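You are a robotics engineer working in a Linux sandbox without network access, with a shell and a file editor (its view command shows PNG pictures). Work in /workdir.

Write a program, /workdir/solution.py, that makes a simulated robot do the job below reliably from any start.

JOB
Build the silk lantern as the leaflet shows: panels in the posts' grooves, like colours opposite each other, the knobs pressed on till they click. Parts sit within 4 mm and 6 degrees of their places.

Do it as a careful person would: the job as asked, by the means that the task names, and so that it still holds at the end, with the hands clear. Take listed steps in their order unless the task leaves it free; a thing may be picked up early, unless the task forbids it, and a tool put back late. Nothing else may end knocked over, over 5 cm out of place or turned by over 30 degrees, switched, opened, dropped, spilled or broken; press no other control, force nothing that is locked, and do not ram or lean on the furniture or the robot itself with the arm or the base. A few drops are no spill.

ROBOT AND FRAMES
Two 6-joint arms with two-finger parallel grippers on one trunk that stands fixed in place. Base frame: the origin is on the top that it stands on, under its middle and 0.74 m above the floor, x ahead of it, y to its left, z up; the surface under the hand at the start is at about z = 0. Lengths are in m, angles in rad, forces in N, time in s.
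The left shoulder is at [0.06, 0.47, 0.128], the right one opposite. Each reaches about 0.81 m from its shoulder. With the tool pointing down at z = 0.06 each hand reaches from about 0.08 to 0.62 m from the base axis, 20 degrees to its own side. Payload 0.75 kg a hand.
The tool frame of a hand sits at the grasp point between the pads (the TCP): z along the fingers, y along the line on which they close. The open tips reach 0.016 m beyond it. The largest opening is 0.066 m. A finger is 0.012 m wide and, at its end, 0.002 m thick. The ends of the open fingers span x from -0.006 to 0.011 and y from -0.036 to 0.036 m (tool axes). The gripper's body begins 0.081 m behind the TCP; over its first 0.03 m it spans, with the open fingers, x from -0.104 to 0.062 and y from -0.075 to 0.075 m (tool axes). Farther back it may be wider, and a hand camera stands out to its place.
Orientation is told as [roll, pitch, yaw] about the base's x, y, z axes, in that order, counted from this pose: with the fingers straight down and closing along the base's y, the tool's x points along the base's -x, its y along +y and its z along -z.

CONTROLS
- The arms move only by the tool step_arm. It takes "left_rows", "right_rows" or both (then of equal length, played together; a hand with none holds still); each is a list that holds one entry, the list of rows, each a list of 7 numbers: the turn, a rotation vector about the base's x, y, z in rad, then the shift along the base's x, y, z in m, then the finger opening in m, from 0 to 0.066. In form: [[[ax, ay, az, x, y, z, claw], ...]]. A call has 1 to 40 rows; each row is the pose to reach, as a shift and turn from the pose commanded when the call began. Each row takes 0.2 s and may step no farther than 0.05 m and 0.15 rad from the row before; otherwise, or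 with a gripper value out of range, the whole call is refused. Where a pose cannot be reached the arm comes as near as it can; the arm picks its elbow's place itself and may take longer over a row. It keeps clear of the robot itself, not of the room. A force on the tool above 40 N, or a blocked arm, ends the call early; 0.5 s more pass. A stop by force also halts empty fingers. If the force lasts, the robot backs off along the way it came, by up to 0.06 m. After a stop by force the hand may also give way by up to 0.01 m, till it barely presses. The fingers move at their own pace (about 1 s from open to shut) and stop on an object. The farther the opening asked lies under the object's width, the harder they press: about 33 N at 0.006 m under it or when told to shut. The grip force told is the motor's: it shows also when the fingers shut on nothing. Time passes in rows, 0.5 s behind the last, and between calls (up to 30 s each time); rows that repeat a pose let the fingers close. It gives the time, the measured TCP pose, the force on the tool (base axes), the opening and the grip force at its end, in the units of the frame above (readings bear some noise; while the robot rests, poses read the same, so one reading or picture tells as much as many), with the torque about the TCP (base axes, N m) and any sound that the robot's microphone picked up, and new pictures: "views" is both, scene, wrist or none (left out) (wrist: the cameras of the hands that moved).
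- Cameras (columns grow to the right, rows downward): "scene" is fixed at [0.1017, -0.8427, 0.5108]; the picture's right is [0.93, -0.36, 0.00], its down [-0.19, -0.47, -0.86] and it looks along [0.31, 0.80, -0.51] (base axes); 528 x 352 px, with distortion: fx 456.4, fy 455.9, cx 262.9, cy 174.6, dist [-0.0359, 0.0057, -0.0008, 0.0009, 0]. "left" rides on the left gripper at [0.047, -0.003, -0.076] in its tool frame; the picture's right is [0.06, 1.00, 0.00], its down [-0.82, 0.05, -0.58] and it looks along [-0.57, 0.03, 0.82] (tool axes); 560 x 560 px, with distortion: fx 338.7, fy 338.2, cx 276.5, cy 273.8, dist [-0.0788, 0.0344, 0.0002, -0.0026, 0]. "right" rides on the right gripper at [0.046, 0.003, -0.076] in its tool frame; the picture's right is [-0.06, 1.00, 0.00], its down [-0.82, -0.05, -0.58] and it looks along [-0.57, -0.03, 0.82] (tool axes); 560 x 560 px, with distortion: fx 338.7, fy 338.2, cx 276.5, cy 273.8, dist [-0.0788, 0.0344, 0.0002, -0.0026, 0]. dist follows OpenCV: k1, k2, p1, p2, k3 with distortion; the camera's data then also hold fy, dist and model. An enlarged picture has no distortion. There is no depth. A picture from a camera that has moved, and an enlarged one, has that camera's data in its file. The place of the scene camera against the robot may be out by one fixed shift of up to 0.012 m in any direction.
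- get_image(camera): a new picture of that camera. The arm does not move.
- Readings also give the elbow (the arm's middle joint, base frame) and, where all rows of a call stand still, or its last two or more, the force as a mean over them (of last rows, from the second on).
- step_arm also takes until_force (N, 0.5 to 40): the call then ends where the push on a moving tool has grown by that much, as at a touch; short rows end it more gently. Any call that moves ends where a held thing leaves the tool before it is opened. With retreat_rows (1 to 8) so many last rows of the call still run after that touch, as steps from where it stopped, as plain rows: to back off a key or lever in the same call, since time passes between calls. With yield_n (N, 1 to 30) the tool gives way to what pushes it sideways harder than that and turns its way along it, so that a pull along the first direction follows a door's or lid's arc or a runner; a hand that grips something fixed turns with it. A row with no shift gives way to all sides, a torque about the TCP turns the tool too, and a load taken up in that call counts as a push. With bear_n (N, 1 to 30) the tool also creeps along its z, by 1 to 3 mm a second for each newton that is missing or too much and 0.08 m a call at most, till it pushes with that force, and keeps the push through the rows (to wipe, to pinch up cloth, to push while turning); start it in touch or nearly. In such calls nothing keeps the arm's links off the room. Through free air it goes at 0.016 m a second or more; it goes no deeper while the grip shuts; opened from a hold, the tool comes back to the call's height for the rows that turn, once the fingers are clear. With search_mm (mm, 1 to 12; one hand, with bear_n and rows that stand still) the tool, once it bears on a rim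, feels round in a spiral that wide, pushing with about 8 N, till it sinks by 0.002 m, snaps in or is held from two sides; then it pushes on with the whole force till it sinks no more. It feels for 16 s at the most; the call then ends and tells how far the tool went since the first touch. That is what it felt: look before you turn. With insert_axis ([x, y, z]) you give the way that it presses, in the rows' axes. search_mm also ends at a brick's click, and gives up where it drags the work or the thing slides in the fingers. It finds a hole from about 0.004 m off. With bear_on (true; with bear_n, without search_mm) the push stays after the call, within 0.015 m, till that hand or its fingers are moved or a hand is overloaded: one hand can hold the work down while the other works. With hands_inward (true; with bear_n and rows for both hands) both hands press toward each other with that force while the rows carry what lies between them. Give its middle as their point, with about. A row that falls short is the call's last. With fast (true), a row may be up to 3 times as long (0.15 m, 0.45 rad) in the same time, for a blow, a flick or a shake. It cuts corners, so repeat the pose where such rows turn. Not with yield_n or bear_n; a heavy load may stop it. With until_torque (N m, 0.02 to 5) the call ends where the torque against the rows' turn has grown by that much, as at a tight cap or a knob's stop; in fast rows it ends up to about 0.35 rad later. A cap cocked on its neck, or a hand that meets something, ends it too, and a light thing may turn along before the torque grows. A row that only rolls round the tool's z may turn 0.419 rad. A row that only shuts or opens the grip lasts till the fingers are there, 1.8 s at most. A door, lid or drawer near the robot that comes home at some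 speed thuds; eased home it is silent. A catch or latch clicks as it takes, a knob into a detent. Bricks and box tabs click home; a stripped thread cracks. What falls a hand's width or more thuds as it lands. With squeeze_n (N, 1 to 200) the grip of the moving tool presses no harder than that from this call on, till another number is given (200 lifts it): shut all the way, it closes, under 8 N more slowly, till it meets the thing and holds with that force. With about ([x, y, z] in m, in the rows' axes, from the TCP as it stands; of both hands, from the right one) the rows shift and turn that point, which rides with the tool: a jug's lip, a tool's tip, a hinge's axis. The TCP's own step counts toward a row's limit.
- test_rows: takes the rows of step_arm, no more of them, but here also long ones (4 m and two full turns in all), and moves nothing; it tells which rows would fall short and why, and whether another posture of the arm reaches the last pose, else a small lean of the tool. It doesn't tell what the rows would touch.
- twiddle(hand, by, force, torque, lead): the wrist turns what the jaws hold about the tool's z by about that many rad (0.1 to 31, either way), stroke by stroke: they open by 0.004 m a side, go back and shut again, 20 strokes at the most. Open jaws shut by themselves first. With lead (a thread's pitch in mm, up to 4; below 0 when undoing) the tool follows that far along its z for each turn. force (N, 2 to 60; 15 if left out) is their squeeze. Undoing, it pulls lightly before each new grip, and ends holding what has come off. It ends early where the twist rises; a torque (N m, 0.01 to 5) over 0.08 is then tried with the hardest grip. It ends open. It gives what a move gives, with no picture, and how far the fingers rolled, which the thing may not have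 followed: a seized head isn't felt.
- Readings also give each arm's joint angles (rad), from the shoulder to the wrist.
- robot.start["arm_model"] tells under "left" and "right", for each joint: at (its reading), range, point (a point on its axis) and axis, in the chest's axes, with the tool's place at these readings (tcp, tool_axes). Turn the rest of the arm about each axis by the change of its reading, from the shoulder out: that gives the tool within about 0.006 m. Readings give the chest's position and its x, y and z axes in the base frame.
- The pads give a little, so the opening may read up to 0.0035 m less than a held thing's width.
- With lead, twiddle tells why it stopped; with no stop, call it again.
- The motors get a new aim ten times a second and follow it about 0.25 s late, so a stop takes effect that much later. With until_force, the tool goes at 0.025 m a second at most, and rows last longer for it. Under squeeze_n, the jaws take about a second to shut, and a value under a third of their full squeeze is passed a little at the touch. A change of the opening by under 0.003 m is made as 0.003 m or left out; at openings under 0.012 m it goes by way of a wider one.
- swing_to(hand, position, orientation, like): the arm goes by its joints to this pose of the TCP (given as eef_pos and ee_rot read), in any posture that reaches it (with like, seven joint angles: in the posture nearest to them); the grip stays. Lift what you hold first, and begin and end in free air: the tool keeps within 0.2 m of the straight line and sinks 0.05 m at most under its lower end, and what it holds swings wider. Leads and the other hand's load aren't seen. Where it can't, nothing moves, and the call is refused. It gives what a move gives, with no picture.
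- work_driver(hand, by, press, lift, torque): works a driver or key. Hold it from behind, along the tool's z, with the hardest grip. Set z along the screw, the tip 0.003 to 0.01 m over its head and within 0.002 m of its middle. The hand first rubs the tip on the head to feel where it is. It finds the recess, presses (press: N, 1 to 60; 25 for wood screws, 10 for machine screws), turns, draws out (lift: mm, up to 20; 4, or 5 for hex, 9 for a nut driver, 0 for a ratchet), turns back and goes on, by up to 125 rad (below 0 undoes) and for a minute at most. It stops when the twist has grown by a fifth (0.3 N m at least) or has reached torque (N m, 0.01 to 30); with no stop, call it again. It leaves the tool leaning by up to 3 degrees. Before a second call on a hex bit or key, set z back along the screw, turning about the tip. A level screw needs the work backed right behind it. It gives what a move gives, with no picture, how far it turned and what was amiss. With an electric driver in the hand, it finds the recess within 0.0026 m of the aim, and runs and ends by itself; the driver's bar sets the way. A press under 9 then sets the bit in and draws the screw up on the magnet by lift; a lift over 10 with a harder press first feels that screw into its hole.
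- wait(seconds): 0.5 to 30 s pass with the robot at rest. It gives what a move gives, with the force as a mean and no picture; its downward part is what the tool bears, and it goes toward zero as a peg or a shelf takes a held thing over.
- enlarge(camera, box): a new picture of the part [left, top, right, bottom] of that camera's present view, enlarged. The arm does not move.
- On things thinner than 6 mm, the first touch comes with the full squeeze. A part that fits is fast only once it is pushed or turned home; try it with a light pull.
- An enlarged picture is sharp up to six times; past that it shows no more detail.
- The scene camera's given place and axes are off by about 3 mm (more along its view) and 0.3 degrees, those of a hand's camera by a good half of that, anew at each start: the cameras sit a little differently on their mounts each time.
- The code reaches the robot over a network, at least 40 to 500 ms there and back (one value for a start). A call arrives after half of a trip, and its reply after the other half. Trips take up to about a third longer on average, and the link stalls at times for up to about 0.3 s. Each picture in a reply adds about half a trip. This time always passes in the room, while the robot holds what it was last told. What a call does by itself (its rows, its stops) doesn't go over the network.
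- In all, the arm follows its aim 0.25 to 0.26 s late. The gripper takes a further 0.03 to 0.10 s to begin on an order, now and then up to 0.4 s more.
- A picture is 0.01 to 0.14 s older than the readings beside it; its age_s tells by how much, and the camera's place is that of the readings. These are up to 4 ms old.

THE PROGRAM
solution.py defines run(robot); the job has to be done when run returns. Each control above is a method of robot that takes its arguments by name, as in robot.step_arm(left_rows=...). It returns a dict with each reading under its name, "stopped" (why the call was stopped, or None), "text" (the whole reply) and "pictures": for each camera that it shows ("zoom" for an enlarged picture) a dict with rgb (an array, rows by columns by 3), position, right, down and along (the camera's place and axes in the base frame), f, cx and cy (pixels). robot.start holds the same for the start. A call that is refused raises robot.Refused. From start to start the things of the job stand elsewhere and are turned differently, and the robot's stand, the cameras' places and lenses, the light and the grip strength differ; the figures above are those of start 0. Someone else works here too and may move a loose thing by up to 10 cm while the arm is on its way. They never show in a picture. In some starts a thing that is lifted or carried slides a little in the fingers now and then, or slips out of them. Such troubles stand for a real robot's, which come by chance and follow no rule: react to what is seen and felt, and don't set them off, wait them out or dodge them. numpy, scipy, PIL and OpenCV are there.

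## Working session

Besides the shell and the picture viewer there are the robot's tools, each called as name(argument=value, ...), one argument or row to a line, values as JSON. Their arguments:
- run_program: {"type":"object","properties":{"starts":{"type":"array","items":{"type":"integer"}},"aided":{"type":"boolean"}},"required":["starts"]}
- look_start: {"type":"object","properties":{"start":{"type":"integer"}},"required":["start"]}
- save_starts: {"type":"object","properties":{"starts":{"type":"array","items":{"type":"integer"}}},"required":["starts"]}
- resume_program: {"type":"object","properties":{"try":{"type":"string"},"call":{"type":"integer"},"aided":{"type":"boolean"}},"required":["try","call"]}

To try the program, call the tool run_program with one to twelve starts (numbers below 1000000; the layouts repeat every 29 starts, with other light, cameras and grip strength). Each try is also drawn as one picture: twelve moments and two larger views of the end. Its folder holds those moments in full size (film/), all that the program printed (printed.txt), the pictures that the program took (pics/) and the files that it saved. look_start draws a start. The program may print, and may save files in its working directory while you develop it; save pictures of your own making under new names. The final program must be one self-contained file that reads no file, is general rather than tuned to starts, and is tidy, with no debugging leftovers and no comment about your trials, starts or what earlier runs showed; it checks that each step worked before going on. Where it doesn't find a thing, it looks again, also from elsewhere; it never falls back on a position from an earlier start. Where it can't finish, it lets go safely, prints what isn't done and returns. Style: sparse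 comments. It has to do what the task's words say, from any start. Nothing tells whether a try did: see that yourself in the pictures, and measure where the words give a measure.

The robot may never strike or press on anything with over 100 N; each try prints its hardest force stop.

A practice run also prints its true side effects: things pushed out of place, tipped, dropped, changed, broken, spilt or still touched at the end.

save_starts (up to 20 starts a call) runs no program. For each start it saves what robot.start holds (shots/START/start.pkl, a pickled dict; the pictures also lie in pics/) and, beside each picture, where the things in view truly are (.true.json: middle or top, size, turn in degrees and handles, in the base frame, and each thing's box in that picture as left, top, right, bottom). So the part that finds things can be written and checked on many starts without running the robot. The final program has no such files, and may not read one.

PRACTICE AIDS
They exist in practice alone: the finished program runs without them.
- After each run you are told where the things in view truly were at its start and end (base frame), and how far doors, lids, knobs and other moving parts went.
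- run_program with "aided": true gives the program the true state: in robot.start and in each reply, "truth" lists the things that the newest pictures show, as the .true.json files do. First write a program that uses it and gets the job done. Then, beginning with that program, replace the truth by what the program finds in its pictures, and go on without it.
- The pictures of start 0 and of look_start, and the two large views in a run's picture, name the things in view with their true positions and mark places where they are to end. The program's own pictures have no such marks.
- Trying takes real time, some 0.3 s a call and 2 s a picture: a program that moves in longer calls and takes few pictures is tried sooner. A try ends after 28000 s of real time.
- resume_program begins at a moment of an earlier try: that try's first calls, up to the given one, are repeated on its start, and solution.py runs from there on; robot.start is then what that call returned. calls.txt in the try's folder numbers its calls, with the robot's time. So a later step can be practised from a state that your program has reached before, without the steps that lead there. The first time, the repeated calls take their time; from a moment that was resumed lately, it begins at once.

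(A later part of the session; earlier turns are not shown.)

```bash
cd /workdir && cat src/p2_vision.py
```

```text
# ---------------------------------------------------------------- the estimate

class Node:
    """A frame whose pose in its parent is being estimated."""

    def __init__(self, world, name, parent, T, sigma=(), shape=None):
        self.name, self.parent, self.T, self.shape = name, parent, T, shape
        self.part = world.grow(sigma)
        world.nodes.append(self)

    def local(self):
        return self.T

    def pose(self):
        return self.local() if self.parent is None else self.parent.pose() @ self.local()

    def own_twists(self):
        return adjoint(self.pose())

    def twists(self, size):
        J = np.zeros((6, size)) if self.parent is None else self.parent.twists(size)
        if self.part.stop > self.part.start:
            J[:, self.part] = self.own_twists()
        return J

    def nudge(self, d):
        self.T = self.T @ pose(d[3:], rot_of(d[:3]))

    def within(self, other):
        return self is other or (self.parent is not None and self.parent.within(other))


class ToolNode(Node):
    """The true tool: joint offsets, sag under gravity and loose play on top of the readings."""

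    OFFSET = np.array([1.2, 1.0, 1.0, 2.6, 2.0, 2.4]) * DEG
    SAG = np.array([0.8, 0.8, 0.8, 1.0]) * DEG
    PLAY = np.array([0.06, 0.05, 0.06, 0.12, 0.12, 0.12]) * DEG

    def __init__(self, world, name, parent, chain, q):
        super().__init__(world, name, parent, np.zeros(16), np.r_[self.OFFSET, self.SAG, self.PLAY])
        self.chain, self.q = chain, q

    def loads(self, q):
        """The weight that joints 1 to 4 bear, about 1 at most."""
        T, axes, points = self.chain.links(q)
        masses = np.array([(points[1] + points[2]) / 2, (points[2] + points[3]) / 2, points[3] + 0.09 * T[:3, 2]])
        arms = masses[None] - points[1:5, None]
        moments = axes[1:5, None, 1] * arms[..., 0] - axes[1:5, None, 0] * arms[..., 1]
        return (moments * [[0.8, 1.0, 1.2], [0, 2.2, 2.6], [0, 0, 11], [0, 0, 11]]).sum(1)

    def terms(self, q):
        return np.c_[np.eye(6), np.eye(6)[:, 1:5] * self.loads(q), np.eye(6)]

    def true_joints(self, q):
        return q + self.terms(q) @ self.T

    def local(self):
        return self.chain.forward(self.true_joints(self.q))

    def own_twists(self):
        _, axes, points = self.chain.links(self.true_joints(self.q))
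        return adjoint(self.parent.pose()) @ np.r_[axes.T, np.cross(points, axes).T] @ self.terms(self.q)

    def nudge(self, d):
        self.T = self.T + d

    def pose_at(self, q):
        return self.parent.pose() @ self.chain.forward(self.true_joints(q))

    def joints_for(self, T, margin=None):
        """The readings at which the tool truly has this pose."""
        true = self.chain.solve(inv(self.parent.pose()) @ T)
        q = true - self.terms(true) @ self.T
        q = true - self.terms(q) @ self.T
        fits = margin is None or (self.chain.room(q) >= margin and true[2] > self.chain.bend + 0.1)
        return q if fits else None


class World:
    def __init__(self):
        self.nodes, self.P, self.keep_out = [], np.zeros((0, 0)), {}

    def grow(self, sigma):
        n = len(self.P)
        self.P = np.pad(self.P, (0, len(sigma)))
        self.P[n:, n:] = np.diag(np.square(sigma))
        return slice(n, len(self.P))

    def place(self, node, parent, T, sigma):
        """Starts afresh with a node at the pose T in this parent."""
        node.parent, node.T = parent, T
        self.P[node.part] = self.P[:, node.part] = 0
        self.P[node.part, node.part] = np.diag(np.square(sigma))

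    def doubt(self, node, sigma, about=None):
        """Widens a node's uncertainty; about is the frame of sigma, as a pose in the node."""
        A = np.eye(6) if about is None else adjoint(about)
        self.P[node.part, node.part] += A @ np.diag(np.square(sigma)) @ A.T

    def joints_moved(self, tool, q):
        keep = np.exp(-(np.abs(q - tool.q) / 0.08 + norm(q - tool.q) / 0.3) ** 2)
        play = slice(tool.part.stop - 6, tool.part.stop)
        self.P[play] *= keep[:, None]
        self.P[:, play] *= keep
        self.P[play, play] += np.diag((1 - keep ** 2) * tool.PLAY ** 2)
        tool.T = np.r_[tool.T[:-6], tool.T[-6:] * keep]
        tool.q = q

    def nudge(self, d):
        for node in self.nodes:
            if d[node.part].any():
                node.nudge(d[node.part])

    def update(self, H, miss, sigma):
        gain = np.linalg.solve(H @ self.P @ H.T + np.diag(np.square(sigma)), H @ self.P).T
        self.nudge(gain @ miss)
        self.P = self.P - gain @ H @ self.P

    def snapshot(self):
        return self.P.copy(), [(node, node.parent, node.T, node.shape) for node in self.nodes]

    def restore(self, saved):
        self.P[:len(saved[0]), :len(saved[0])] = saved[0]
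        for node, node.parent, node.T, node.shape in saved[1]:
            pass

    def relative(self, node, to):
        """How the state moves a node as seen from another, in that one's axes."""
        return adjoint(inv(to.pose())) @ (node.twists(len(self.P)) - to.twists(len(self.P)))

    def bodies(self):
        return [node for node in self.nodes if node.shape is not None]


# ---------------------------------------------------------------- pictures

# Lightness, redness and yellowness of log colours, against the table top.
TONE = np.array([[1 / 3, 1 / 3, 1 / 3], [2.5, -2.5, 0], [0, 1.5, -1.5]])
LOOKS = np.array([[0, 0, 0], [-0.65, 0.2, -0.1], [-0.5, 0.3, 1.0], [0.15, -0.2, -0.17], [-0.2, 0.5, 0.7],
                  [-0.35, 0.76, -0.48], [-0.55, -1.25, -0.28], [-1.2, -0.28, -0.3], [0, 0, 0], [-0.4, 0, -0.4]])


def above(value, limit, soft):
    return np.clip((value - limit) / (2 * soft) + 0.5, 0, 1)


def likeness(tones, stuff):
    light, red, yellow = np.moveaxis(tones, -1, 0)
    rosy = red - yellow
    if stuff in (TABLE, PINE):
        return above(0.13, np.abs(rosy), 0.04) * above(yellow, -0.1, 0.04) * above(0.3, yellow, 0.1)
    if stuff == WOOD:
        return above(rosy, 0.12, 0.05) * above(0.75, rosy, 0.1) * above(-0.03, light, 0.05)
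    if stuff in (BRASS, FLAME):
        return above(yellow, 0.35, 0.15) * above(0.1, rosy, 0.1) * above(red, -0.5, 0.1)
    if stuff == WAX:
        return above(-0.09, yellow, 0.04) * above(light, -0.3, 0.15) * above(0.16, np.abs(rosy), 0.05)
    if stuff == SILK:
        return np.maximum(likeness(tones, PINK), likeness(tones, TEAL))
    if stuff == PINK:
        return above(rosy, 0.75, 0.15) * above(-0.1, yellow, 0.1)
    if stuff == TEAL:
        return above(-0.6, red, 0.15) * above(0.1, yellow, 0.1)
    return above(-0.5, light, 0.15) * above(0.14, rosy, 0.05) * above(-0.12, yellow, 0.05)


class View:
    def __init__(self, picture, camera):
        self.camera, self.rgb = camera, np.ascontiguousarray(picture['rgb'])
        self.image = self.rgb.astype(np.float32) + 10
        self.f = np.array([picture['f'], picture.get('fy', picture['f'])], float)
        self.c = np.array([picture['cx'], picture['cy']], float)
        self.k = np.array(picture.get('dist', np.zeros(5)), float)
        self.size = np.array(self.rgb.shape[1::-1])
        self.slopes, self.maps = {}, {}
        self.q = camera.parent.q
        self.tones = np.log(self.image) @ TONE.T.astype(np.float32)

    def pose(self):
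        return self.camera.parent.pose_at(self.q) @ self.camera.T

    def balance(self, world):
        """Notes what the fingers hide, and takes the table's colour as zero."""
        grid = np.stack(np.meshgrid(*(np.arange(2, n, 4) for n in self.size)), -1)
        rays, bodies, T = self.rays(grid.reshape(-1, 2)), world.bodies(), self.pose()
        depth, who, _ = cast(bodies, T, rays, -1.5 * MM)
        robot = np.array([b.shape.stuff[0] == BLACK or b.within(self.camera.parent) for b in bodies] + [False])[who]
        self.open = cv2.resize((~robot).reshape(grid.shape[:2]).astype(np.float32), tuple(self.size))
        x, y, _ = apply(T, rays * depth[:, None]).T
        tones = self.tones[2::4, 2::4].reshape(-1, 3)[(who < 0) & (x > 0.1) & (x < 0.52) & (np.abs(y + 0.17) < 0.38)]
        known = self.camera.table
        if len(known) >= 3:
            tones = tones[norm(tones[:, 1:] - np.median(known, 0)[1:]) < 0.15]
        if len(tones) > 400:
            middle = np.median(tones, 0)
            middle = np.median(tones[np.argsort(norm(tones - middle))[:len(tones) * 2 // 3]], 0)
            known.append(middle)
        self.tones = self.tones - np.float32(known[-1] if known else np.median(self.tones, (0, 1)))
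        return self

    def map(self, stuff):
        if stuff not in self.maps:
            self.maps[stuff] = likeness(cv2.GaussianBlur(self.tones, (0, 0), 0.8), stuff).astype(np.float32)
        return self.maps[stuff]

    def distort(self, xy):
        x, y, k = xy[..., 0], xy[..., 1], self.k
        r2 = x * x + y * y
        g = 1 + k[0] * r2 + k[1] * r2 * r2
        return np.stack([x * g + 2 * k[2] * x * y + k[3] * (r2 + 2 * x * x),
                         y * g + k[2] * (r2 + 2 * y * y) + 2 * k[3] * x * y], -1)

    def pixels(self, points):
        """From points in the camera's axes."""
        return self.distort(np.clip(points[..., :2] / np.maximum(points[..., 2:], 1e-3), -3, 3)) * self.f + self.c

    def rays(self, pixels):
        xy = seen = (np.asarray(pixels, float) - self.c) / self.f
        for _ in range(5):
            xy = xy + seen - self.distort(xy)
        return np.concatenate([xy, np.ones_like(xy[..., :1])], -1)

    def inside(self, pixels, margin=4):
        return ((pixels >= margin) & (pixels <= self.size - 1 - margin)).all(-1)

    def slope(self, blur):
        if blur not in self.slopes:
            tones = cv2.GaussianBlur(self.tones, (0, 0), blur)
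            self.slopes[blur] = [cv2.Sobel(tones, cv2.CV_32F, *d, scale=blur * 2.5 / 8) for d in ((1, 0), (0, 1))]
        return self.slopes[blur]


def pick_up(image, pixels):
    pixels = pixels.astype(np.float32)
    return cv2.remap(image, pixels[..., 0], pixels[..., 1], cv2.INTER_LINEAR, borderMode=cv2.BORDER_REPLICATE)


def cast(bodies, camera_pose, rays, shrink=0.0):
    """Depth, body number and material that each ray meets first; the table's number is -1."""
    down = -(rays @ camera_pose[2, :3])
    depth = np.where(down > 1e-3, (camera_pose[2, 3] + 2 * MM) / np.maximum(down, 1e-3), 9.0)
    who, stuff = np.full(len(rays), -1), np.full(len(rays), TABLE)
    along = unit(rays)
    for number, body in enumerate(bodies):
        T, shape = inv(body.pose()) @ camera_pose, body.shape
        middle = (shape.middle - T[:3, 3]) @ T[:3, :3]
        near = np.flatnonzero(middle @ middle - np.maximum(along @ middle, 0) ** 2 < shape.radius ** 2)
        if not len(near):
            continue
        out = shape.planes[..., :3] @ T[:3, 3] + shape.planes[..., 3] + shrink
        rate = (rays[near] @ T[:3, :3].T @ shape.planes[..., :3].reshape(-1, 3).T).reshape(-1, *out.shape) + 1e-12
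        t = -out / rate
        enter, leave = np.where(rate < 0, t, -9).max(2), np.where(rate > 0, t, 9).min(2)
        enter = np.where((enter < leave) & (enter > 0.02), enter, 9)
        hit = enter.min(1) < depth[near]
        depth[near[hit]], who[near[hit]] = enter.min(1)[hit], number
        stuff[near[hit]] = shape.stuff[enter.argmin(1)[hit]]
    return depth, who, stuff


def segments(shape, T):
    """The shape's edges and outlines for a pose T in the camera, with a group number for each."""
    rows, groups = [shape.edges], [np.arange(len(shape.edges))]
    for points, slack in shape.rounds:
        seen = apply(T, points)
        if seen[:, 2].min() > 0.01:
            hull = points[cv2.convexHull((seen[:, :2] / seen[:, 2:]).astype(np.float32), returnPoints=False)[:, 0]]
            rows.append(np.c_[hull, np.roll(hull, -1, 0), np.tile([0, 0, 0, slack, 0, 1], (len(hull), 1))])
            run = (np.roll(hull, -1, 0) - hull) @ T[:2, :3].T
            groups.append(sum(map(len, groups)) + ((np.arctan2(run[:, 1], run[:, 0]) + np.pi) // 1.6).astype(int))
    return np.concatenate(rows), np.concatenate(groups)


class Marks:
    """Points on the edges of one body that a view should show."""

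    def __init__(self, world, view, body, gap=5.0, clear=3.0):
        self.view, self.body = view, body
        camera = view.camera.pose()
        T = inv(camera) @ body.pose()
        rows, groups = segments(body.shape, T)
        a, b = apply(T, rows[:, :3]), apply(T, rows[:, 3:6])
        length = np.minimum(norm(view.pixels(a) - view.pixels(b)), 2000) / gap
        ends = np.cumsum(length)
        at = np.arange(0.5, ends[-1] if len(ends) else 0)
        e = np.searchsorted(ends, at)
        t = 1 - (ends[e] - at) / length[e]
        za, zb = np.maximum(a[e, 2], 0.01), np.maximum(b[e, 2], 0.01)
        t = t * za / (t * za + (1 - t) * zb)
        rows, groups = rows[e], groups[e]
        points = rows[:, :3] + t[:, None] * (rows[:, 3:6] - rows[:, :3])
        seen = apply(T, points)
        pixels = view.pixels(seen)
        keep = view.inside(pixels, 5) & (seen[:, 2] > 0.02)
        rows, groups, points, seen, pixels = (v[keep] for v in (rows, groups, points, seen, pixels))
        along = unit(view.pixels(seen + 0.1 * MM * unit(rows[:, 3:6] - rows[:, :3]) @ T[:3, :3].T) - pixels)
        normal = along[:, ::-1] * (-1, 1)

        bodies = world.bodies()
        me = bodies.index(body)
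        depth = seen[:, 2]
        free = cast(bodies, camera, seen / depth[:, None], 0.25 * MM)[0] > depth - 1.2 * MM
        sides = np.concatenate([pixels - clear * normal, pixels + clear * normal])
        far, who, stuff = (v.reshape(2, -1) for v in cast(bodies, camera, view.rays(sides)))
        free &= ~((who != me) & (far < depth - 3 * MM)).any(0) & (who == me).any(0)
        free &= (rows[:, 10] == 0) | ((who == me).all(0) & (stuff[0] != stuff[1]))
        expect = LOOKS[stuff[1]] - LOOKS[stuff[0]]
        darker = ((view.pixels(seen + 0.1 * MM * rows[:, 6:9] @ T[:3, :3].T) - pixels) * normal).sum(1)
        hinted = (stuff[0] == stuff[1]) & rows[:, 6:9].any(1)
        expect[hinted] = np.outer(-np.sign(darker[hinted]), X)
        self.points, self.normal, self.groups = points[free], normal[free], groups[free]
        self.expect, self.slack = unit(expect[free]), (rows[:, 9] * view.f[0] / depth)[free]
        self.doubt = np.where(hinted[free], 0, np.where(self.expect.any(1), 0.2, 1))
        self.share = np.bincount(self.groups)[self.groups] * rows[free, 11] if free.any() else np.zeros(0)

    def __len__(self):
        return len(self.points)

    def project(self):
        """Pixels, and how they move with a twist of the body in the camera's axes."""
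        p = apply(inv(self.view.camera.pose()) @ self.body.pose(), self.points)
        x, y, w = p[:, 0] / p[:, 2], p[:, 1] / p[:, 2], 1 / p[:, 2]
        J = np.array([[-x * y, 1 + x * x, -y, w, 0 * w, -x * w], [-1 - y * y, x * y, x, 0 * w, w, -y * w]])
        return self.view.pixels(p), J.transpose(2, 0, 1) * self.view.f[0]

    def strength(self, step, chosen=slice(None)):
        """step holds the change of tone across each mark, marks first."""
        return np.maximum((step * self.expect[chosen, None]).sum(-1), self.doubt[chosen, None] * norm(step))

    def measure(self, reach):
        """Finds the edges that cross each mark's normal within reach (px)."""
        self.origin = self.project()[0]
        steps = np.arange(-reach - 2, reach + 3)
        line = self.origin[:, None] + steps[:, None] * self.normal[:, None]
        along = self.normal[:, None, ::-1] * (1, -1)
        colours = sum(pick_up(self.view.image, line + o * along) for o in (-2, -0.7, 0.7, 2)) / 4
        level = cv2.GaussianBlur(colours, (9, 1), 2)
        g = self.strength(((colours[:, 2:] - colours[:, :-2]) / level[:, 1:-1]) @ TONE.T)
        before, peak, after = g[:, :-2], g[:, 1:-1], g[:, 2:]
        top = (peak >= before) & (peak > after) & self.view.inside(line[:, 2:-2], 2)
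        self.offsets = steps[2:-2] + np.where(top, 0.5 * (before - after) / np.minimum(before - 2 * peak + after, -1e-6), 0)
        self.weights = top * peak ** 3 / (peak ** 3 + 0.11 ** 3) * (0.6 + 0.4 * np.tanh(2 * peak))

    def match(self, width):
        """Each mark's miss and its weight, at this tolerance (px)."""
        pixels, J = self.project()
        miss = self.offsets - ((pixels - self.origin) * self.normal).sum(1)[:, None]
        w = self.weights * np.exp(-0.5 * miss ** 2 / (width ** 2 + self.slack ** 2)[:, None])
        total = w.sum(1)
        self.quality = w.max(1)
        return (w * miss).sum(1) / (total + 1e-9), total / (total + 0.15), np.einsum('ni,nij->nj', self.normal, J)

    def information(self, width):
        miss, weight, J = self.match(width)
        weight = weight / (0.4 ** 2 + 0.5 * self.share * (0.15 ** 2 + self.slack ** 2))
        return J.T @ (J * weight[:, None]), J.T @ (weight * miss)

    def search(self, cover, rounds=5, count=900):
        """The twist, drawn from the covariance cover, that lays the marks best on the picture's edges."""
        chosen = RNG.choice(len(self), 130, p=self.share ** -0.5 / np.sum(self.share ** -0.5))
        pixels, J = (v[chosen] for v in self.project())
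        values, vectors = np.linalg.eigh(cover)
        root = vectors * np.sqrt(np.maximum(values, 0))
        J = J @ root
        scale, axes = np.linalg.eigh(np.einsum('nij,nik->jk', J, J) / len(J))
        scale = np.sqrt(np.maximum(scale, 1e-6))
        normal = self.normal[chosen, None]
        z = RNG.normal(size=(3 * count, 6)) * np.where(scale > 1.5, 1.3, 0)
        z[0] = 0
        for blur in np.array([5.0, 3.0, 3.0, 1.6, 1.6])[-rounds:]:
            at = pixels[:, None] + (J @ axes @ z.T).transpose(0, 2, 1)
            gx, gy = (pick_up(s, at) for s in self.view.slope(blur))
            across, lengthwise = gx * normal[..., :1] + gy * normal[..., 1:], gx * normal[..., 1:] - gy * normal[..., :1]
            g = np.maximum(self.strength(across, chosen) - 0.7 * norm(lengthwise), 0)
            score = (g / (g + 0.25)).mean(0) - 0.004 * (z ** 2).sum(1)
            best = z[np.argsort(-score)[:count // 20]]
            z = np.repeat(best, 20, 0)
            z[1:] += RNG.normal(size=(len(z) - 1, 6)) * np.minimum(0.5 * blur / scale, 0.6)
        return root @ axes @ best[0]


def fit(world, views, bodies):
    """Fits the bodies to the views. Gives, for each, the share of its marks that lie on edges and their number."""
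    size = len(world.P)
    moved, eye = np.zeros(size), np.eye(size)

    def settle(marks, widths, P, moved):
        for width in widths:
            H, g = np.zeros((size, size)), np.zeros(size)
            for m in marks:
                A = world.relative(m.body, m.view.camera)
                h, pull = m.information(width)
                H += A.T @ h @ A
                g += A.T @ pull
            d = np.linalg.solve(eye + P @ H, P @ g - moved)
            world.nudge(d)
            moved = moved + d
        P = np.linalg.solve(eye + P @ H, P)
        return (P + P.T) / 2, moved

    P = world.P
    for view, body in itertools.product(views, bodies):
        m = Marks(world, view, body)
        if len(m) < 8:
            continue
        A = world.relative(body, view.camera)
        cover, J = A @ P @ A.T, m.project()[1]
        doubt = np.sqrt(np.einsum('nij,jk,nik->', J, cover, J) / len(m))
        d = np.zeros(size)
        if doubt > 2.5:
            d = P @ A.T @ np.linalg.solve(cover + 1e-14 * np.eye(6), m.search(cover, 5 if doubt > 8 else 4))
            world.nudge(d)
            m = Marks(world, view, body)
        if len(m):
            m.measure(8)
            P, d = settle([m], (2.2, 1.6, 1.2, 1.0), P, d)
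        moved += d
    marks = [m for m in (Marks(world, view, body) for view in views for body in bodies) if len(m)]
    for m in marks:
        m.measure(5)
    if marks:
        world.P, _ = settle(marks, (1.2, 0.9, 0.7, 0.7), world.P, moved)
    found = {}
    for body in bodies:
        mine = [m for m in marks if m.body is body]
        for m in mine:
            m.match(1.0)
        quality = np.concatenate([m.quality for m in mine] + [[]])
        found[body] = (float((quality > 0.25).mean()) if len(quality) else 0.0, len(quality))
    return found


def bar_end(view, panel, corner, free):
    """How far a corner of a held panel lies from its place: (the way across the line of sight, how far, how clearly).

    The panel shows edge-on, as a strip that stops at a free corner. A joint lies 9 mm inside each top corner.
    """
    T = inv(view.pose()) @ panel.pose()
    ray, outward = corner - inv(T)[:3, 3], np.sign(corner[0]) * X
    way = unit(np.cross(Y, ray))
    way *= np.sign(way @ outward)
    s, y = np.arange(-160, 161) * MM / 8, np.arange(-32, 33) * MM / 8
    pixels = view.pixels(apply(T, corner + s[:, None, None] * way + y[:, None] * Y))
    tones = cv2.GaussianBlur(pick_up(view.tones, pixels), (0, 0), 1.5)
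    across = norm(np.gradient(cv2.blur(tones, (7, 1)), axis=0)[:, [22, 32, 42]]).min(1)
    along = norm(np.gradient(cv2.blur(tones, (1, 7)), axis=1))
    sides = np.minimum(along[:, 6:18].max(1), along[:, 47:59].max(1))
    near_peak = cv2.dilate(across, np.ones((7, 1)))[:, 0]

    def level(values, at, span=1):
        return np.interp(s + at, s, cv2.blur(values / (values + 0.012), (1, span))[:, 0])

    score = level(across, 0) - 0.5 * (s / 0.02) ** 2
    if corner[2]:
        joint = ray - 9 * MM * outward
        score += 0.6 * level(near_peak, joint @ way * norm(ray) / (joint @ unit(ray)))
    if free:
        score += level(sides, -2.2 * MM, 24) - level(sides, 2.2 * MM, 24)
    score[(across < np.maximum(near_peak, 0.002)) | ~view.inside(pixels[:, 32], 12)] = -1
    return way, s[score.argmax()], score.max()


def colour_match(world, view, body):
    """The share of the body's expected pixels that have its colours, and how many pixels those are."""
    T = view.pose()
    seen = apply(inv(T) @ body.pose(), body.shape.cloud)
    if seen[:, 2].max() < 0.02:
        return 0.0, 0
    pixels = view.pixels(seen[seen[:, 2] > 0.01])
    low, high = np.clip([pixels.min(0), pixels.max(0)], 0, view.size - 1)
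    pixels, bodies = RNG.uniform(low, high, (1200, 2)), world.bodies()
    _, who, stuff = cast(bodies, T, view.rays(pixels), 0.5 * MM)
    mine = who == bodies.index(body)
    total = sum(pick_up(view.map(s), pixels[None, mine & (stuff == s)]).sum() for s in set(stuff[mine]))
    return total / max(mine.sum(), 1), int(mine.mean() * np.prod(high - low))


# ---------------------------------------------------------------- finding things on the table

CELL = 2.5 * MM


def pattern(parts, heights, only=None):
    """Level cuts through (shape, pose) parts: where the chief material is (+) and just is not (-)."""
    reach = int((max(norm(apply(T, shape.cloud)[:, :2]).max() for shape, T in parts) + 0.022) / CELL)
    grid = np.stack(np.meshgrid(*[np.arange(-reach, reach + 1) * CELL] * 2), -1)
    cuts = []
    for z in heights:
        points = np.concatenate([grid, np.full((*grid.shape[:2], 1), z)], -1)
        gap = np.concatenate([(apply(inv(T), points) @ shape.planes[..., :3].transpose(0, 2, 1)[:, None]
                               + shape.planes[:, None, None, :, 3]).max(-1) for shape, T in parts])
        stuffs = np.concatenate([shape.stuff for shape, _ in parts])
        gap = {s: gap[stuffs == s].min(0) for s in set(stuffs) if only in (None, s)}
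        areas = {s: g < (-1.5 * MM if g.min() < -4 * MM else 1.3 * MM) for s, g in gap.items()}
        stuff, inner = max(areas.items(), key=lambda item: item[1].sum())
        away = cv2.distanceTransform((~inner).astype(np.uint8), cv2.DIST_L2, 5) * CELL
        outer = (away > 7 * MM) & (away < 18 * MM)
        cuts.append((stuff, z, (inner / inner.sum() - outer / outer.sum()).astype(np.float32)))
    return cuts


class Plan:
    """The views laid over each other on level planes."""

    def __init__(self, views, low=(0.0, -0.66), high=(0.76, 0.32)):
        self.views, self.cuts = views, {}
        self.grid = np.stack(np.meshgrid(*(np.arange(a, b, CELL) for a, b in zip(low, high))), -1).astype(np.float32)
        self.barred = self.grid[..., 1] > 0.25

    def level(self, z):
        return np.concatenate([self.grid, np.full_like(self.grid[..., :1], z)], -1)

    def bar(self, shape, T):
        self.barred |= shape.distance(apply(inv(T), self.level(5 * MM))) < 0

    def cut(self, stuff, z):
        if (stuff, z) not in self.cuts:
            total, count = 0, 0
            for view in self.views:
                seen = apply(inv(view.pose()), self.level(z))
                pixels = view.pixels(seen)
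                weight = view.inside(pixels, 2) * (seen[..., 2] > 0.05) * pick_up(view.open, pixels)
                total, count = total + weight * pick_up(view.map(stuff), pixels), count + weight
            self.cuts[stuff, z] = (total / np.maximum(count + 0.3 * (len(self.views) > 1), 1)).astype(np.float32)
        return self.cuts[stuff, z]

    def search(self, cuts, yaws=(0.0,), count=6, apart=0.025):
        """The best places for a pattern, as (score, pose)."""
        scores = np.zeros((len(yaws), *self.grid.shape[:2]), np.float32)
        for stuff, z, kernel in cuts:
            for score, yaw in zip(scores, yaws):
                turn = cv2.getRotationMatrix2D((len(kernel) // 2,) * 2, -yaw / DEG, 1)
                score += cv2.filter2D(self.cut(stuff, z), -1, cv2.warpAffine(kernel, turn, kernel.shape),
                                      borderType=cv2.BORDER_CONSTANT) / len(cuts)
        best, found = np.where(self.barred, -9, scores.max(0)), []
        for _ in range(count):
            i, j = np.unravel_index(best.argmax(), best.shape)
            found.append((float(best[i, j]), pose(np.r_[self.grid[i, j], 0], rot_z(yaws[scores[:, i, j].argmax()]))))
            best[norm(self.grid - self.grid[i, j]) < apart] = -9
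        return found
```

```bash
cd /workdir && cat src/p3_arm.py src/p4_scene.py
```

```text
# ---------------------------------------------------------------- the arms

WIDE = 0.066
FAR = 0.05


def read_pose(reply, side):
    return pose(reply[side + '_eef_pos'], Rotation.from_euler('xyz', reply[side + '_ee_rot']).as_matrix() @ TOOL_DOWN)


def picture_pose(picture):
    U, _, V = np.linalg.svd(np.array([picture['right'], picture['down'], picture['along']], float).T)
    return pose(picture['position'], U @ V)


def gaps(shape, poses, others):
    """The distance, up to FAR, from a shape at each of these poses to the other (shape, pose) pairs."""
    gap = np.full(len(poses), FAR)
    for other, T in others:
        rel = inv(T) @ poses
        R, p = rel[:, :3, :3], rel[:, :3, 3]
        near = other.distance(R @ shape.middle + p) < shape.radius + FAR
        near[near] = shape.distance(((other.middle - p[near])[:, None] @ R[near])[:, 0]) < other.radius + FAR if near.any() else []
        if near.any():
            R, p = R[near], p[near, None]
            both = np.minimum(other.distance(shape.cloud @ R.transpose(0, 2, 1) + p).min(1),
                              shape.distance((other.cloud - p) @ R).min(1))
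            gap[near] = np.minimum(gap[near], both)
    return gap


class Arm:
    """Moves one arm by joint angles, leading each joint by as much as weight and friction hold it back."""

    STICK = np.array([2.8, 6.9, 4.8, 3.6, 3.5, 2.8]) * 1e-3
    DROOP = np.array([0, 20.0, 7.5, 8.5, 7.0, 0]) * 1e-3

    def __init__(self, robot, world, side):
        self.robot, self.world, self.side = robot, world, side
        self.chain = Chain(robot.start, side)
        self.command, self.in_step = read_pose(robot.start, side), False
        self.q = self.chain.solve(self.command)
        stand = Node(world, 'stand', None, pose(), spread(0.3, 2.5))
        self.tool = ToolNode(world, side, stand, self.chain, self.q)
        mount = inv(self.command) @ picture_pose(robot.start['pictures'][side])
        self.camera = Node(world, 'camera', self.tool, mount, spread(0.2, (1.8, 1.8, 3)))
        self.camera.table = []
        self.fingers = [Node(world, 'finger', self.tool, pose(), shape=finger_shape(s)) for s in (-1, 1)]
        self.palm = Node(world, 'palm', self.tool, pose(), shape=palm_shape())
        self.links = [Node(world, 'link', None, pose(), shape=plain_shape((-42, -45, -45), (42, 45, 300), BLACK)) for _ in 'ab']
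        self.learned, self.way = np.zeros((2, 6)), np.zeros(6)
        self.claw, self.held = WIDE, None
        self.note(robot.start)

    def note(self, reply):
        self.reply = reply
        q = self.chain.solve(read_pose(reply, self.side))
        self.world.joints_moved(self.tool, q)
        self.stand_at(q, reply[self.side + '_opening'])

    def stand_at(self, q, opening):
        self.q = self.tool.q = q
        self.opening = opening
        for sign, finger in zip((-1, 1), self.fingers):
            finger.T = pose(Y * sign * (opening + 1.5 * MM * (self.claw == 0)) / 2)
        for link, T in zip(self.links, self.link_poses(q)):
            link.T = T

    @contextlib.contextmanager
    def imagine(self, q, opening):
        before = self.q, self.opening
        self.stand_at(q, opening)
        try:
            yield
        finally:
            self.stand_at(*before)

    def link_poses(self, q):
        _, axes, points = self.chain.links(q)
        along = unit(points[2:4] - points[1:3])
        return [pose(p, np.c_[np.cross(axes[1], z), axes[1], z]) for p, z in zip(points[1:3], along)]

    def pose(self):
        return self.tool.pose()

    def lead(self, q, way):
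        droop = np.r_[0, self.tool.loads(q), 0] * self.DROOP
        learned = self.learned.mean(0) + way * (self.learned[1] - self.learned[0]) / 2
        return way * (self.STICK + 0.32 * np.abs(droop)) - droop + learned

    def resume(self):
        """Sets the commanded pose anew, since it is unknown at the start and after a stop."""
        T = self.chain.forward(self.q + self.lead(self.q, 0))
        angles = Rotation.from_matrix(T[:3, :3] @ TOOL_DOWN.T).as_euler('xyz')
        try:
            self.note(self.robot.swing_to(hand=self.side, position=T[:3, 3].tolist(), orientation=angles.tolist(),
                                          like=list(self.reply[self.side + '_joint angles'])))
        except self.robot.Refused:
            return
        self.command, self.in_step = T, not self.reply['stopped']

    def send(self, commands, **options):
        """Plays commanded joint angles, a row each. False if the call was stopped."""
        commands = self.spaced(commands)
        for first in range(0, len(commands), 40):
            poses = [self.chain.forward(q) for q in commands[first:first + 40]]
            back = self.command[:3, :3].T
            rows = [np.r_[turn_of(T[:3, :3] @ back), T[:3, 3] - self.command[:3, 3], self.claw].tolist() for T in poses]
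            self.note(self.robot.step_arm(**{self.side + '_rows': [rows]}, **options))
            self.command = poses[-1]
            if self.reply['stopped'] or 'out of reach' in self.reply['text']:
                self.command, self.in_step = read_pose(self.reply, self.side), False
                return False
        return True

    def spaced(self, commands):
        """Adds rows wherever one would step too far."""
        out, last = [], self.chain.solve(self.command)
        for q in commands:
            A, B = self.chain.forward(last), self.chain.forward(q)
            count = max(norm(B[:3, 3] - A[:3, 3]) / 0.042, norm(turn_of(inv(A) @ B)) / 0.13, np.abs(q - last).max() / 0.13, 1)
            out += list(np.linspace(last, q, int(np.ceil(count)) + 1)[1:])
            last = q
        return out

    def follow(self, path, step=0.03, learn=0.5, rest=0, **options):
        """Goes through the joint angles of path in rows of at most step (m), easing in and out."""
        points = [self.q]
        for q in path:
            A, B = self.chain.forward(points[-1]), self.chain.forward(q)
            count = max(norm(B[:3, 3] - A[:3, 3]) / step, norm(q - points[-1]) / min(0.11, 8 * step), 1)
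            leg = np.linspace(points[-1], q, int(np.ceil(count)) + 1)
            if step > 0.012 and np.abs(leg[1] - leg[0]).max() > 0.02 and len(path) < 8:
                leg = np.r_[leg[:1], [0.6 * leg[0] + 0.4 * leg[1]], leg[1:-1], q + np.outer((0.45, 0.15, 0), leg[-2] - q)]
            points += list(leg[1:])
        way, commands = self.way, []
        for before, q in zip(points, points[1:]):
            way = np.clip(way + (q - before) / 0.8e-3, -1, 1)
            commands.append(q + self.lead(q, way))
        self.way = way
        arrived = self.send(commands + commands[-1:] * rest, **options)
        if arrived and self.in_step:
            miss = learn * np.clip(points[-1] - self.q, -0.012, 0.012) * np.abs(way)
            self.learned = np.clip(self.learned + miss * np.where(np.array([way < 0, way > 0]), 1, 0.3), -0.02, 0.02)
        return arrived

    def grip(self, claw, squeeze=200):
        self.claw = claw
        self.note(self.robot.step_arm(**{self.side + '_rows': [[[0, 0, 0, 0, 0, 0, claw]] * 2]}, squeeze_n=squeeze))

    def straight(self, T, step=0.012, **options):
        """Moves the tool along a straight line, as far as it reaches."""
        A = self.pose()
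        for share in (1, 0.8, 0.6, 0.4, 0.2):
            path = self.line(A, blend(A, T, share), -0.03)
            if path is not None:
                return self.follow(path[1:], step, **options) and share == 1
        return False

    def rise(self, height, step=0.012):
        return self.straight(shifted(self.pose(), Z * height), step, learn=0)

    def settle(self, T, points, within, tries=8):
        """Comes down on the pose T until these points of the tool are near their places, seen from above.

        Each joint arrives the way that it will go on. It sticks and jumps, so this takes a few tries.
        """
        for count in range(tries):
            q = self.tool.joints_for(T)
            down = q - self.tool.joints_for(shifted(T, Z * 4 * MM))
            back = q - np.sign(down) * np.maximum(np.abs(down), 0.005)
            self.follow([back, back, q], step=0.0015, learn=0.6 if count == 0 else 0.3)
            miss = norm((apply(self.pose(), points) - apply(T, points))[:, :2]).max()
            if miss < within * (1 + 0.12 * count):
                break
        return miss

    def look(self):
        self.view = View(self.robot.get_image(camera=self.side)['pictures'][self.side], self.camera).balance(self.world)
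        return self.view

    def zoom(self, points, least=110):
        """An enlarged picture round these points, or None if they are out of view."""
        seen = apply(inv(self.camera.pose()), points)
        pixels = self.view.pixels(seen)
        pixels = pixels[self.view.inside(pixels, 0) & (seen[:, 2] > 0)]
        if not len(pixels):
            return None
        size = np.clip(np.ptp(pixels, axis=0).max() + 30, least, self.view.size.min())
        corner = np.clip((pixels.min(0) + pixels.max(0) - size) / 2, 0, self.view.size - size)
        box = [int(v) for v in (*corner, *(corner + size))]
        view = View(self.robot.enlarge(camera=self.side, box=box)['pictures']['zoom'], self.camera)
        return view.balance(self.world)

    # ------------------------------------------------------------ free paths

    def hand(self, T, opening):
        """The (shape, pose) of the fingers and the palm, with the tool at T."""
        return [(f.shape, T @ pose(Y * sign * opening / 2)) for f, sign in zip(self.fingers, (-1, 1))] + [(self.palm.shape, T)]

    def clearance(self, qs, ignore=(), opening=None, load=None, floor=0.0):
        """How far the arm is from everything at each of these joint angles. load is (body, its pose in the tool)."""
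        if load is None and self.held and self.held not in ignore:
            load = self.held, self.held.T
        tools = np.array([self.tool.pose_at(q) for q in qs])
        links = np.array([self.link_poses(q) for q in qs])
        hand = self.hand(tools, self.opening if opening is None else opening)
        parts = [(*piece, extra) for piece, extra in zip(hand, (0, 0, 6 * MM))] + [(self.links[1].shape, links[:, 1], 10 * MM)]
        if load:
            parts.append((load[0].shape, tools @ load[1], 0))
        others = [(b.shape, b.pose()) for b in self.world.bodies()
                  if not (b.within(self.tool) or b in self.links or b in ignore or (load and b is load[0]))]
        others += self.world.keep_out.values()
        gap = np.full(len(qs), FAR)
        for shape, poses, extra in parts:
            lowest = (poses[:, 2, :3] @ shape.cloud.T).min(1) + poses[:, 2, 3]
            gap = np.minimum(gap, np.minimum(gaps(shape, poses, others), lowest - floor) - extra)
        return gap

    def route(self, goal, margin=0.022):
        """A joint path to the goal that keeps clear of things, and high where it can."""
        ends = np.array([self.q, goal])
        for floor in (0.07, 0.03, 0.0):
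            if (self.clearance(ends, floor=floor) >= np.minimum(self.clearance(ends), margin)).all():
                break
        end_gaps = self.clearance(ends, floor=floor)

        def free(a, b):
            qs = np.linspace(a, b, int(norm(a - b) / 0.035) + 2)
            away = np.maximum(norm(qs[:, None] - ends) - 0.15, 0)
            need = np.minimum((end_gaps - 1.5 * MM + 0.04 * away).min(1), margin)
            return all((self.clearance(qs[k::4], floor=floor) >= need[k::4]).all() for k in (2, 0, 1, 3) if k < len(qs))

        if free(*ends):
            return [goal]
        trees = [[[self.q]], [[goal]]]
        for count in range(600):
            mine, other = trees[count % 2], trees[1 - count % 2]
            if count < 40 or RNG.random() < 0.3:
                T = self.chain.forward(mine[RNG.integers(len(mine))][-1])
                q = self.chain.solve(shifted(T, RNG.normal(size=3) * 0.03 + Z * RNG.uniform(0, 0.15)))
            else:
                q = ends[0] + RNG.random() * (ends[1] - ends[0]) + RNG.normal(size=6) * 0.4
            q = np.clip(q, self.chain.low + 0.06, self.chain.high - 0.06)
            branch = min(mine, key=lambda path: norm(path[-1] - q))
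            q = branch[-1] + (q - branch[-1]) * min(1, 0.6 / (norm(q - branch[-1]) + 1e-9))
            if not free(branch[-1], q):
                continue
            mine.append(branch + [q])
            rest = min(other, key=lambda path: norm(path[-1] - q))
            if free(q, rest[-1]):
                path = (mine[-1] + rest[::-1])[::1 if count % 2 == 0 else -1]
                short = path[:1]
                while len(path) > 1:
                    k = next(k for k in range(len(path) - 1, 0, -1) if k == 1 or free(path[0], path[k]))
                    path = path[k:]
                    short.append(path[0])
                return short[1:]
        raise Trouble('no free way for the %s arm' % self.side)

    def travel(self, goal):
        if not self.in_step:
            self.resume()
        return self.follow(self.route(goal), learn=0.25)

    def strain(self, T):
        """How awkward a pose is for the arm; infinite where it is out of reach."""
        true = self.chain.solve(inv(self.tool.parent.pose()) @ T)
        q = true - self.tool.T[:6]
        room = np.minimum(q - self.chain.low, self.chain.high - q)
        if room.min() < 0.035:
            return np.inf
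        return np.exp(-room / (0.1, 0.1, 0.15, 0.1, 0.08, 0.15)).sum() + 0.1 * q[3] ** 2 + 0.02 * q[5] ** 2

    def line(self, A, B, margin=0.0):
        """Joint angles along a straight line of the tool, or None where it is out of reach."""
        count = int(max(norm(B[:3, 3] - A[:3, 3]) / 0.015, norm(turn_of(inv(A) @ B)) / 0.1)) + 1
        qs = [self.tool.joints_for(blend(A, B, t), margin) for t in np.linspace(0, 1, count + 1)]
        if any(q is None for q in qs) or np.abs(np.diff(qs, axis=0)).max() > 0.5:
            return None
        return qs

    def viewpoint(self, target, distance, way=-Z, within=30 * DEG, floor=0.07, ignore=()):
        """Joint angles from which the camera sees the target along about this way."""
        aim = self.camera.T[:3, :3] @ unit([0, -0.2, 1])
        out = target - self.chain.shoulder
        found = []
        for lean, side, roll, scale in RNG.uniform((-1.4, -0.5, -2.9, 0.88), (0.3, 0.5, 2.9, 1.12), (900, 4)):
            R = rot_z(np.arctan2(out[1], out[0])) @ rot_y(lean) @ rot_x(side) @ rot_z(roll) @ TOOL_DOWN
            off = np.arccos(np.clip(R @ aim @ unit(way), -1, 1))
            if off < within:
                q = self.tool.joints_for(pose(target - R @ (aim * distance * scale + self.camera.T[:3, 3]), R), 0.1)
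                if q is not None:
                    found.append((2 * off + 0.35 * norm(q - self.q) + 2 * abs(scale - 1), q))
        for _, q in sorted(found, key=lambda pair: pair[0])[:60]:
            if self.clearance([q], floor=floor)[0] > 0.03 and self.sees(q, target, ignore):
                return q
        return None

    def sees(self, q, target, ignore):
        camera = self.tool.pose_at(q) @ self.camera.T
        others = [b for b in self.world.bodies() if not (b.within(self.tool) or b in self.links or b in ignore)]
        ray = apply(inv(camera), target)
        return cast(others, camera, ray[None] / ray[2])[0][0] > ray[2] - 0.015


# ---------------------------------------------------------------- what is where

QUARTER = np.arange(0, 90, 5) * DEG
HALF = np.arange(0, 180, 4) * DEG
ON_TABLE = spread((0.01, 0.01, 3), (4, 4, 0.05))
IN_STAND = {'post': spread((0.3, 0.3, 1), (0.6, 0.6, 0.2)), 'panel': spread((1.8, 0.2, 0.3), (0.7, 2.5, 0.2))}
IN_HOLDER = [pose(c * 0.03 / PITCH + Z * STAND_FLOOR) for c in CORNERS]
COUNTS = {'base': 1, 'candle': 1, 'posts': 1, 'panel': 4, 'frame': 1, 'knob': 4}


def leaflet_shape():
    s = Shape()
    s.solid([(x, y, z) for y in (-215, 215) for x, z in ((-3, 0), (125, 270), (200, 270), (200, 0))], WAX)
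    return s.done()


def leaflet_pattern():
    """Bare table before its foot and beside it, paper behind."""
    x, y = np.meshgrid(*[np.arange(-100, 101) * CELL / MM] * 2)
    before = (x > -25) & (x < -3) & (np.abs(y) < 205)
    behind = (x > 2) & (x < 16) & (np.abs(y) < 205)
    beside = (x > 2) & (x < 16) & (np.abs(np.abs(y) - 232) < 12)
    kernel = (behind / behind.sum() - 0.8 * before / before.sum() - 0.2 * beside / beside.sum()).astype(np.float32)
    return [(WAX, 0.0, kernel), (TABLE, 0.0, -kernel)]


def groove_turn(world, views, T):
    """The quarter turn that lays the grooves of a post at T where its faces show dark middles, and whether that is sure."""
    votes, counts = np.zeros(4), np.full(4, 15)
    for view, k in itertools.product(views, range(4)):
        F = inv(view.pose()) @ T @ pose(R=rot_z(k * np.pi / 2))
        eye = inv(F)[:3, 3] - X * 0.01
        if eye[0] < max(0.02, 0.4 * abs(eye[1])):
            continue
        points = apply(F, np.array([(10, y, z) for z in range(30, 135, 5) for y in (-6.6, 0, 6.6)]) * MM)
        pixels = view.pixels(points)
        depth = cast(world.bodies(), view.pose(), points / points[:, 2:], 0.3 * MM)[0]
        good = ((depth > points[:, 2] - 2 * MM) & view.inside(pixels)).reshape(-1, 3).all(1)
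        light = pick_up(view.tones, pixels[None])[0, :, 0].reshape(-1, 3)[good]
        votes[k] += (np.clip(np.minimum(light[:, 0], light[:, 2]) - light[:, 1], -0.1, 0.4) - 0.1).sum()
        counts[k] += good.sum()
    fits = np.array([np.roll([1, 1, -1, -1], k) @ (votes / counts) for k in range(4)])
    return pose(R=rot_z(fits.argmax() * np.pi / 2)), np.diff(np.sort(fits))[-1] > 0.15


class Scene:
    """Finds the parts and keeps track of them."""

    def __init__(self, robot):
        self.robot, self.world = robot, World()
        self.right, self.left = Arm(robot, self.world, 'right'), Arm(robot, self.world, 'left')
        self.shapes = {'base': base_shape(), 'candle': candle_shape(), 'post': post_shape(), 'frame': frame_shape(),
                       'knob': knob_shape(), **{colour: panel_shape(colour) for colour in (PINK, TEAL, SILK)}}
        self.shapes['posts'] = compound([(post_shape(()), T) for T in IN_HOLDER])
        self.parts, self.views, self.base = [], [], None
        for name, low, high in (('unseen', (100, -650, 0), (800, 800, 172)), ('back', (560, -650, 0), (900, 800, 265)),
                                ('other work', (150, 290, 0), (800, 800, 60)), ('other stand', (450, 270, 0), (800, 800, 170)),
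                                ('other leaflet', (560, 250, 0), (800, 800, 270)), ('pole', (-150, -45, 0), (42, 45, 600))):
            self.world.keep_out[name] = plain_shape(low, high, BLACK), pose()
        for arm in (self.right, self.left):
            self.world.keep_out[arm.side] = plain_shape((-90, -75, -128), (75, 75, 30), BLACK), pose(arm.chain.shoulder)

    def all(self, name):
        return [part for part in self.parts if part.name == name]

    def add(self, name, T, sigma=ON_TABLE, kind=None, parent=None):
        self.parts.append(Node(self.world, name, parent, T, sigma, self.shapes[kind or name]))
        return self.parts[-1]

    def refit(self, views, parts):
        """Fits parts to earlier views, one after the other."""
        for view in views:
            tool, now = view.camera.parent, view.camera.parent.q
            self.world.joints_moved(tool, view.q)
            fit(self.world, [view], parts)
            self.world.joints_moved(tool, now)

    def take_in(self, view):
        """Uses one more view of the survey; the base is the first thing to be looked for."""
        self.views.append(view)
        if self.base is None:
            score, T = Plan([view]).search(pattern([(self.shapes['base'], pose())], [0.027]), QUARTER, 1)[0]
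            if score < 0.75:
                return
            self.base = self.add('base', T, spread((0.01, 0.01, 4), (25, 25, 0.05)))
            self.refit(self.views[::-1], [self.base])
        else:
            fit(self.world, [view], self.parts)

    def find_parts(self, panels):
        """Looks through the views so far for what is still missing."""
        plan, shapes, keep_out = Plan(self.views), self.shapes, self.world.keep_out
        score, T = plan.search(leaflet_pattern(), np.arange(-24, 25, 3) * DEG, 1)[0]
        if score > 0.5:
            keep_out['back'] = leaflet_shape(), T
            plan.bar(*keep_out['back'])
        for name, heights, yaws, least in (('frame', [0.009], QUARTER, 0.6), ('candle', [0.025, 0.043, 0.054], [0], 0.42),
                                           ('knob', [0.018], [0], 0.5), ('posts', [0.09, 0.135, 0.156], QUARTER, 0.42)):
            for score, T in plan.search(pattern([(shapes[name], pose())], heights), yaws, 6, 0.02):
                if score > least and len(self.all(name)) < COUNTS[name] and self.vacant(T, 0.02):
                    self.add(name, T)
        if panels and not self.all('panel'):
            self.find_panels(plan)
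        self.parts.sort(key=lambda part: -part.shape.radius)
        self.refit(self.views, self.parts)

    def vacant(self, T, room):
        return all(norm((part.pose() - T)[:2, 3]) > room for part in self.parts)

    def find_panels(self, plan):
        parts = [(self.shapes[SILK], pose(Z * STAND_FLOOR))]
        cuts = pattern(parts, [0.07, 0.1, 0.118], WOOD) + pattern(parts, [0.1], SILK)
        first = plan.search(cuts, HALF, 1)[0][1]
        row = [(score, T) for score, T in plan.search(cuts, yaw_of(first) + np.arange(-2, 3, 2) * DEG, 12, 0.028)
               if score > 0.25 and abs((inv(first) @ T)[0, 3]) < 0.015 and norm((T - first)[:2, 3]) < 0.16][:4]
        offsets = np.sort([(inv(first) @ T)[:3, 3] for _, T in row], axis=0)
        if len(row) < 4 or np.abs(np.diff(offsets[:, 1]) - 0.046).max() > 0.014:
            return
        T = first @ pose((np.median(offsets[:, 0]), offsets[:, 1].mean(), 0))
        rack = Node(self.world, 'rack', None, T, ON_TABLE, plain_shape((-58, -90, 0), (58, 90, 28), PINE))
        panels = [self.add('panel', pose((0, y, STAND_FLOOR)), IN_STAND['panel'], SILK, rack)
                  for y in offsets[:, 1] - offsets[:, 1].mean()]
        self.refit(self.views, panels)
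        for panel, colour in zip(sorted(panels, key=self.pinkness), (TEAL, TEAL, PINK, PINK)):
            panel.shape = self.shapes[colour]

    def pinkness(self, panel):
        sums = {}
        for colour in (PINK, TEAL):
            panel.shape = self.shapes[colour]
            sums[colour] = np.array([colour_match(self.world, view, panel) for view in self.views])
        return np.average(sums[PINK][:, 0] - sums[TEAL][:, 0], weights=sums[PINK][:, 1] + 1)

    def track(self, views, parts, doubts, about=None, good=1.55):
        """Fits parts, with ever wider doubt about the first, until they fit well.

        Gives how well (up to 2), or None if they are out of sight.
        """
        world, results = self.world, []
        saved = world.snapshot()
        for sigma in doubts:
            world.restore(saved)
            world.doubt(parts[0], sigma, about)
            shares, marks = np.array(list(fit(world, views, parts).values())).T
            colours, areas = np.array([colour_match(world, view, parts[0]) for view in views]).T
            seen = marks.sum() > 5 and areas.sum() > 60
            score = shares @ marks / (marks.sum() + 0.1) + colours @ areas / (areas.sum() + 1)
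            results.append((seen * score - 0.04 * len(results), seen, world.snapshot()))
            say('   track', parts[0].name, shares, marks.astype(int), colours, areas.astype(int))
            if results[-1][0] > good or not results[0][1]:
                break
        score, seen, state = max(results, key=lambda result: result[0])
        world.restore(state if score > 1.0 else saved)
        return score if seen else None

    def peek(self, arm, target, distance, way=-Z, within=45 * DEG, ignore=()):
        """Takes the camera to where it sees the target, and gives its view; None if there is no such place."""
        q = arm.viewpoint(np.array(target), distance, way, within, ignore=ignore)
        if q is None:
            return None
        arm.travel(q)
        return arm.look()

    def park(self, arm):
        arm.travel(arm.chain.solve(pose(arm.chain.shoulder + (0.24, 0, 0.17), TOOL_DOWN)))

    def survey(self):
        right, left = self.right, self.left
        for arm in (left, right):
            arm.resume()
            arm.rise(max(0.005, 0.26 - arm.pose()[2, 3]))
        self.park(left)
        for jitter in (0, 0.05, 0.08):
            for arm, targets in ((right, ((0.3, -0.22), (0.2, -0.2), (0.24, -0.45), (0.42, -0.48), (0.58, -0.44), (0.5, -0.22),
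                                          (0.42, -0.02), (0.22, 0.0))), (left, ((0.27, -0.02), (0.33, -0.12), (0.3, 0.12), (0.45, 0.08)))):
                for number, target in enumerate(targets):
                    view = self.peek(arm, np.r_[target + RNG.normal(size=2) * jitter, 0.03], 0.4)
                    if view:
                        if number < 2 and not jitter:
                            fit(self.world, [view], arm.fingers)
                        self.take_in(view)
                self.park(arm)
                self.find_parts(panels=arm is left)
            missing = [name for name, count in COUNTS.items() if len(self.all(name)) < count]
            if not missing:
                break
        else:
            raise Trouble('not found: ' + ', '.join(missing))
        del self.world.keep_out['unseen']
        self.study_posts()

    def study_posts(self):
        """Looks at the posts from near, to learn which way their grooves face."""
        right, holder, views = self.right, self.all('posts')[0], []
        ways = [holder.T[:3, :3] @ unit(c) for c in CORNERS]
        for way in sorted(ways, key=lambda way: way @ (right.chain.shoulder - holder.T[:3, 3])):
            view = self.peek(right, holder.T[:3, 3] + Z * 0.1, 0.24, unit(way * 0.6 - Z), 20 * DEG, [holder])
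            if view:
                self.track([view], [holder], [ON_TABLE * 0.5, ON_TABLE * 2])
                views.append(view)
            turns, sure = zip(*(groove_turn(self.world, views + self.views, holder.T @ T) for T in IN_HOLDER))
            if all(sure) and len(views) > 1:
                break
        self.parts.remove(holder)
        holder.shape = plain_shape((-50, -50, 0), (50, 50, 28), PINE)
        for T, turn in zip(IN_HOLDER, turns):
            self.add('post', T @ turn, IN_STAND['post'], parent=holder)
```

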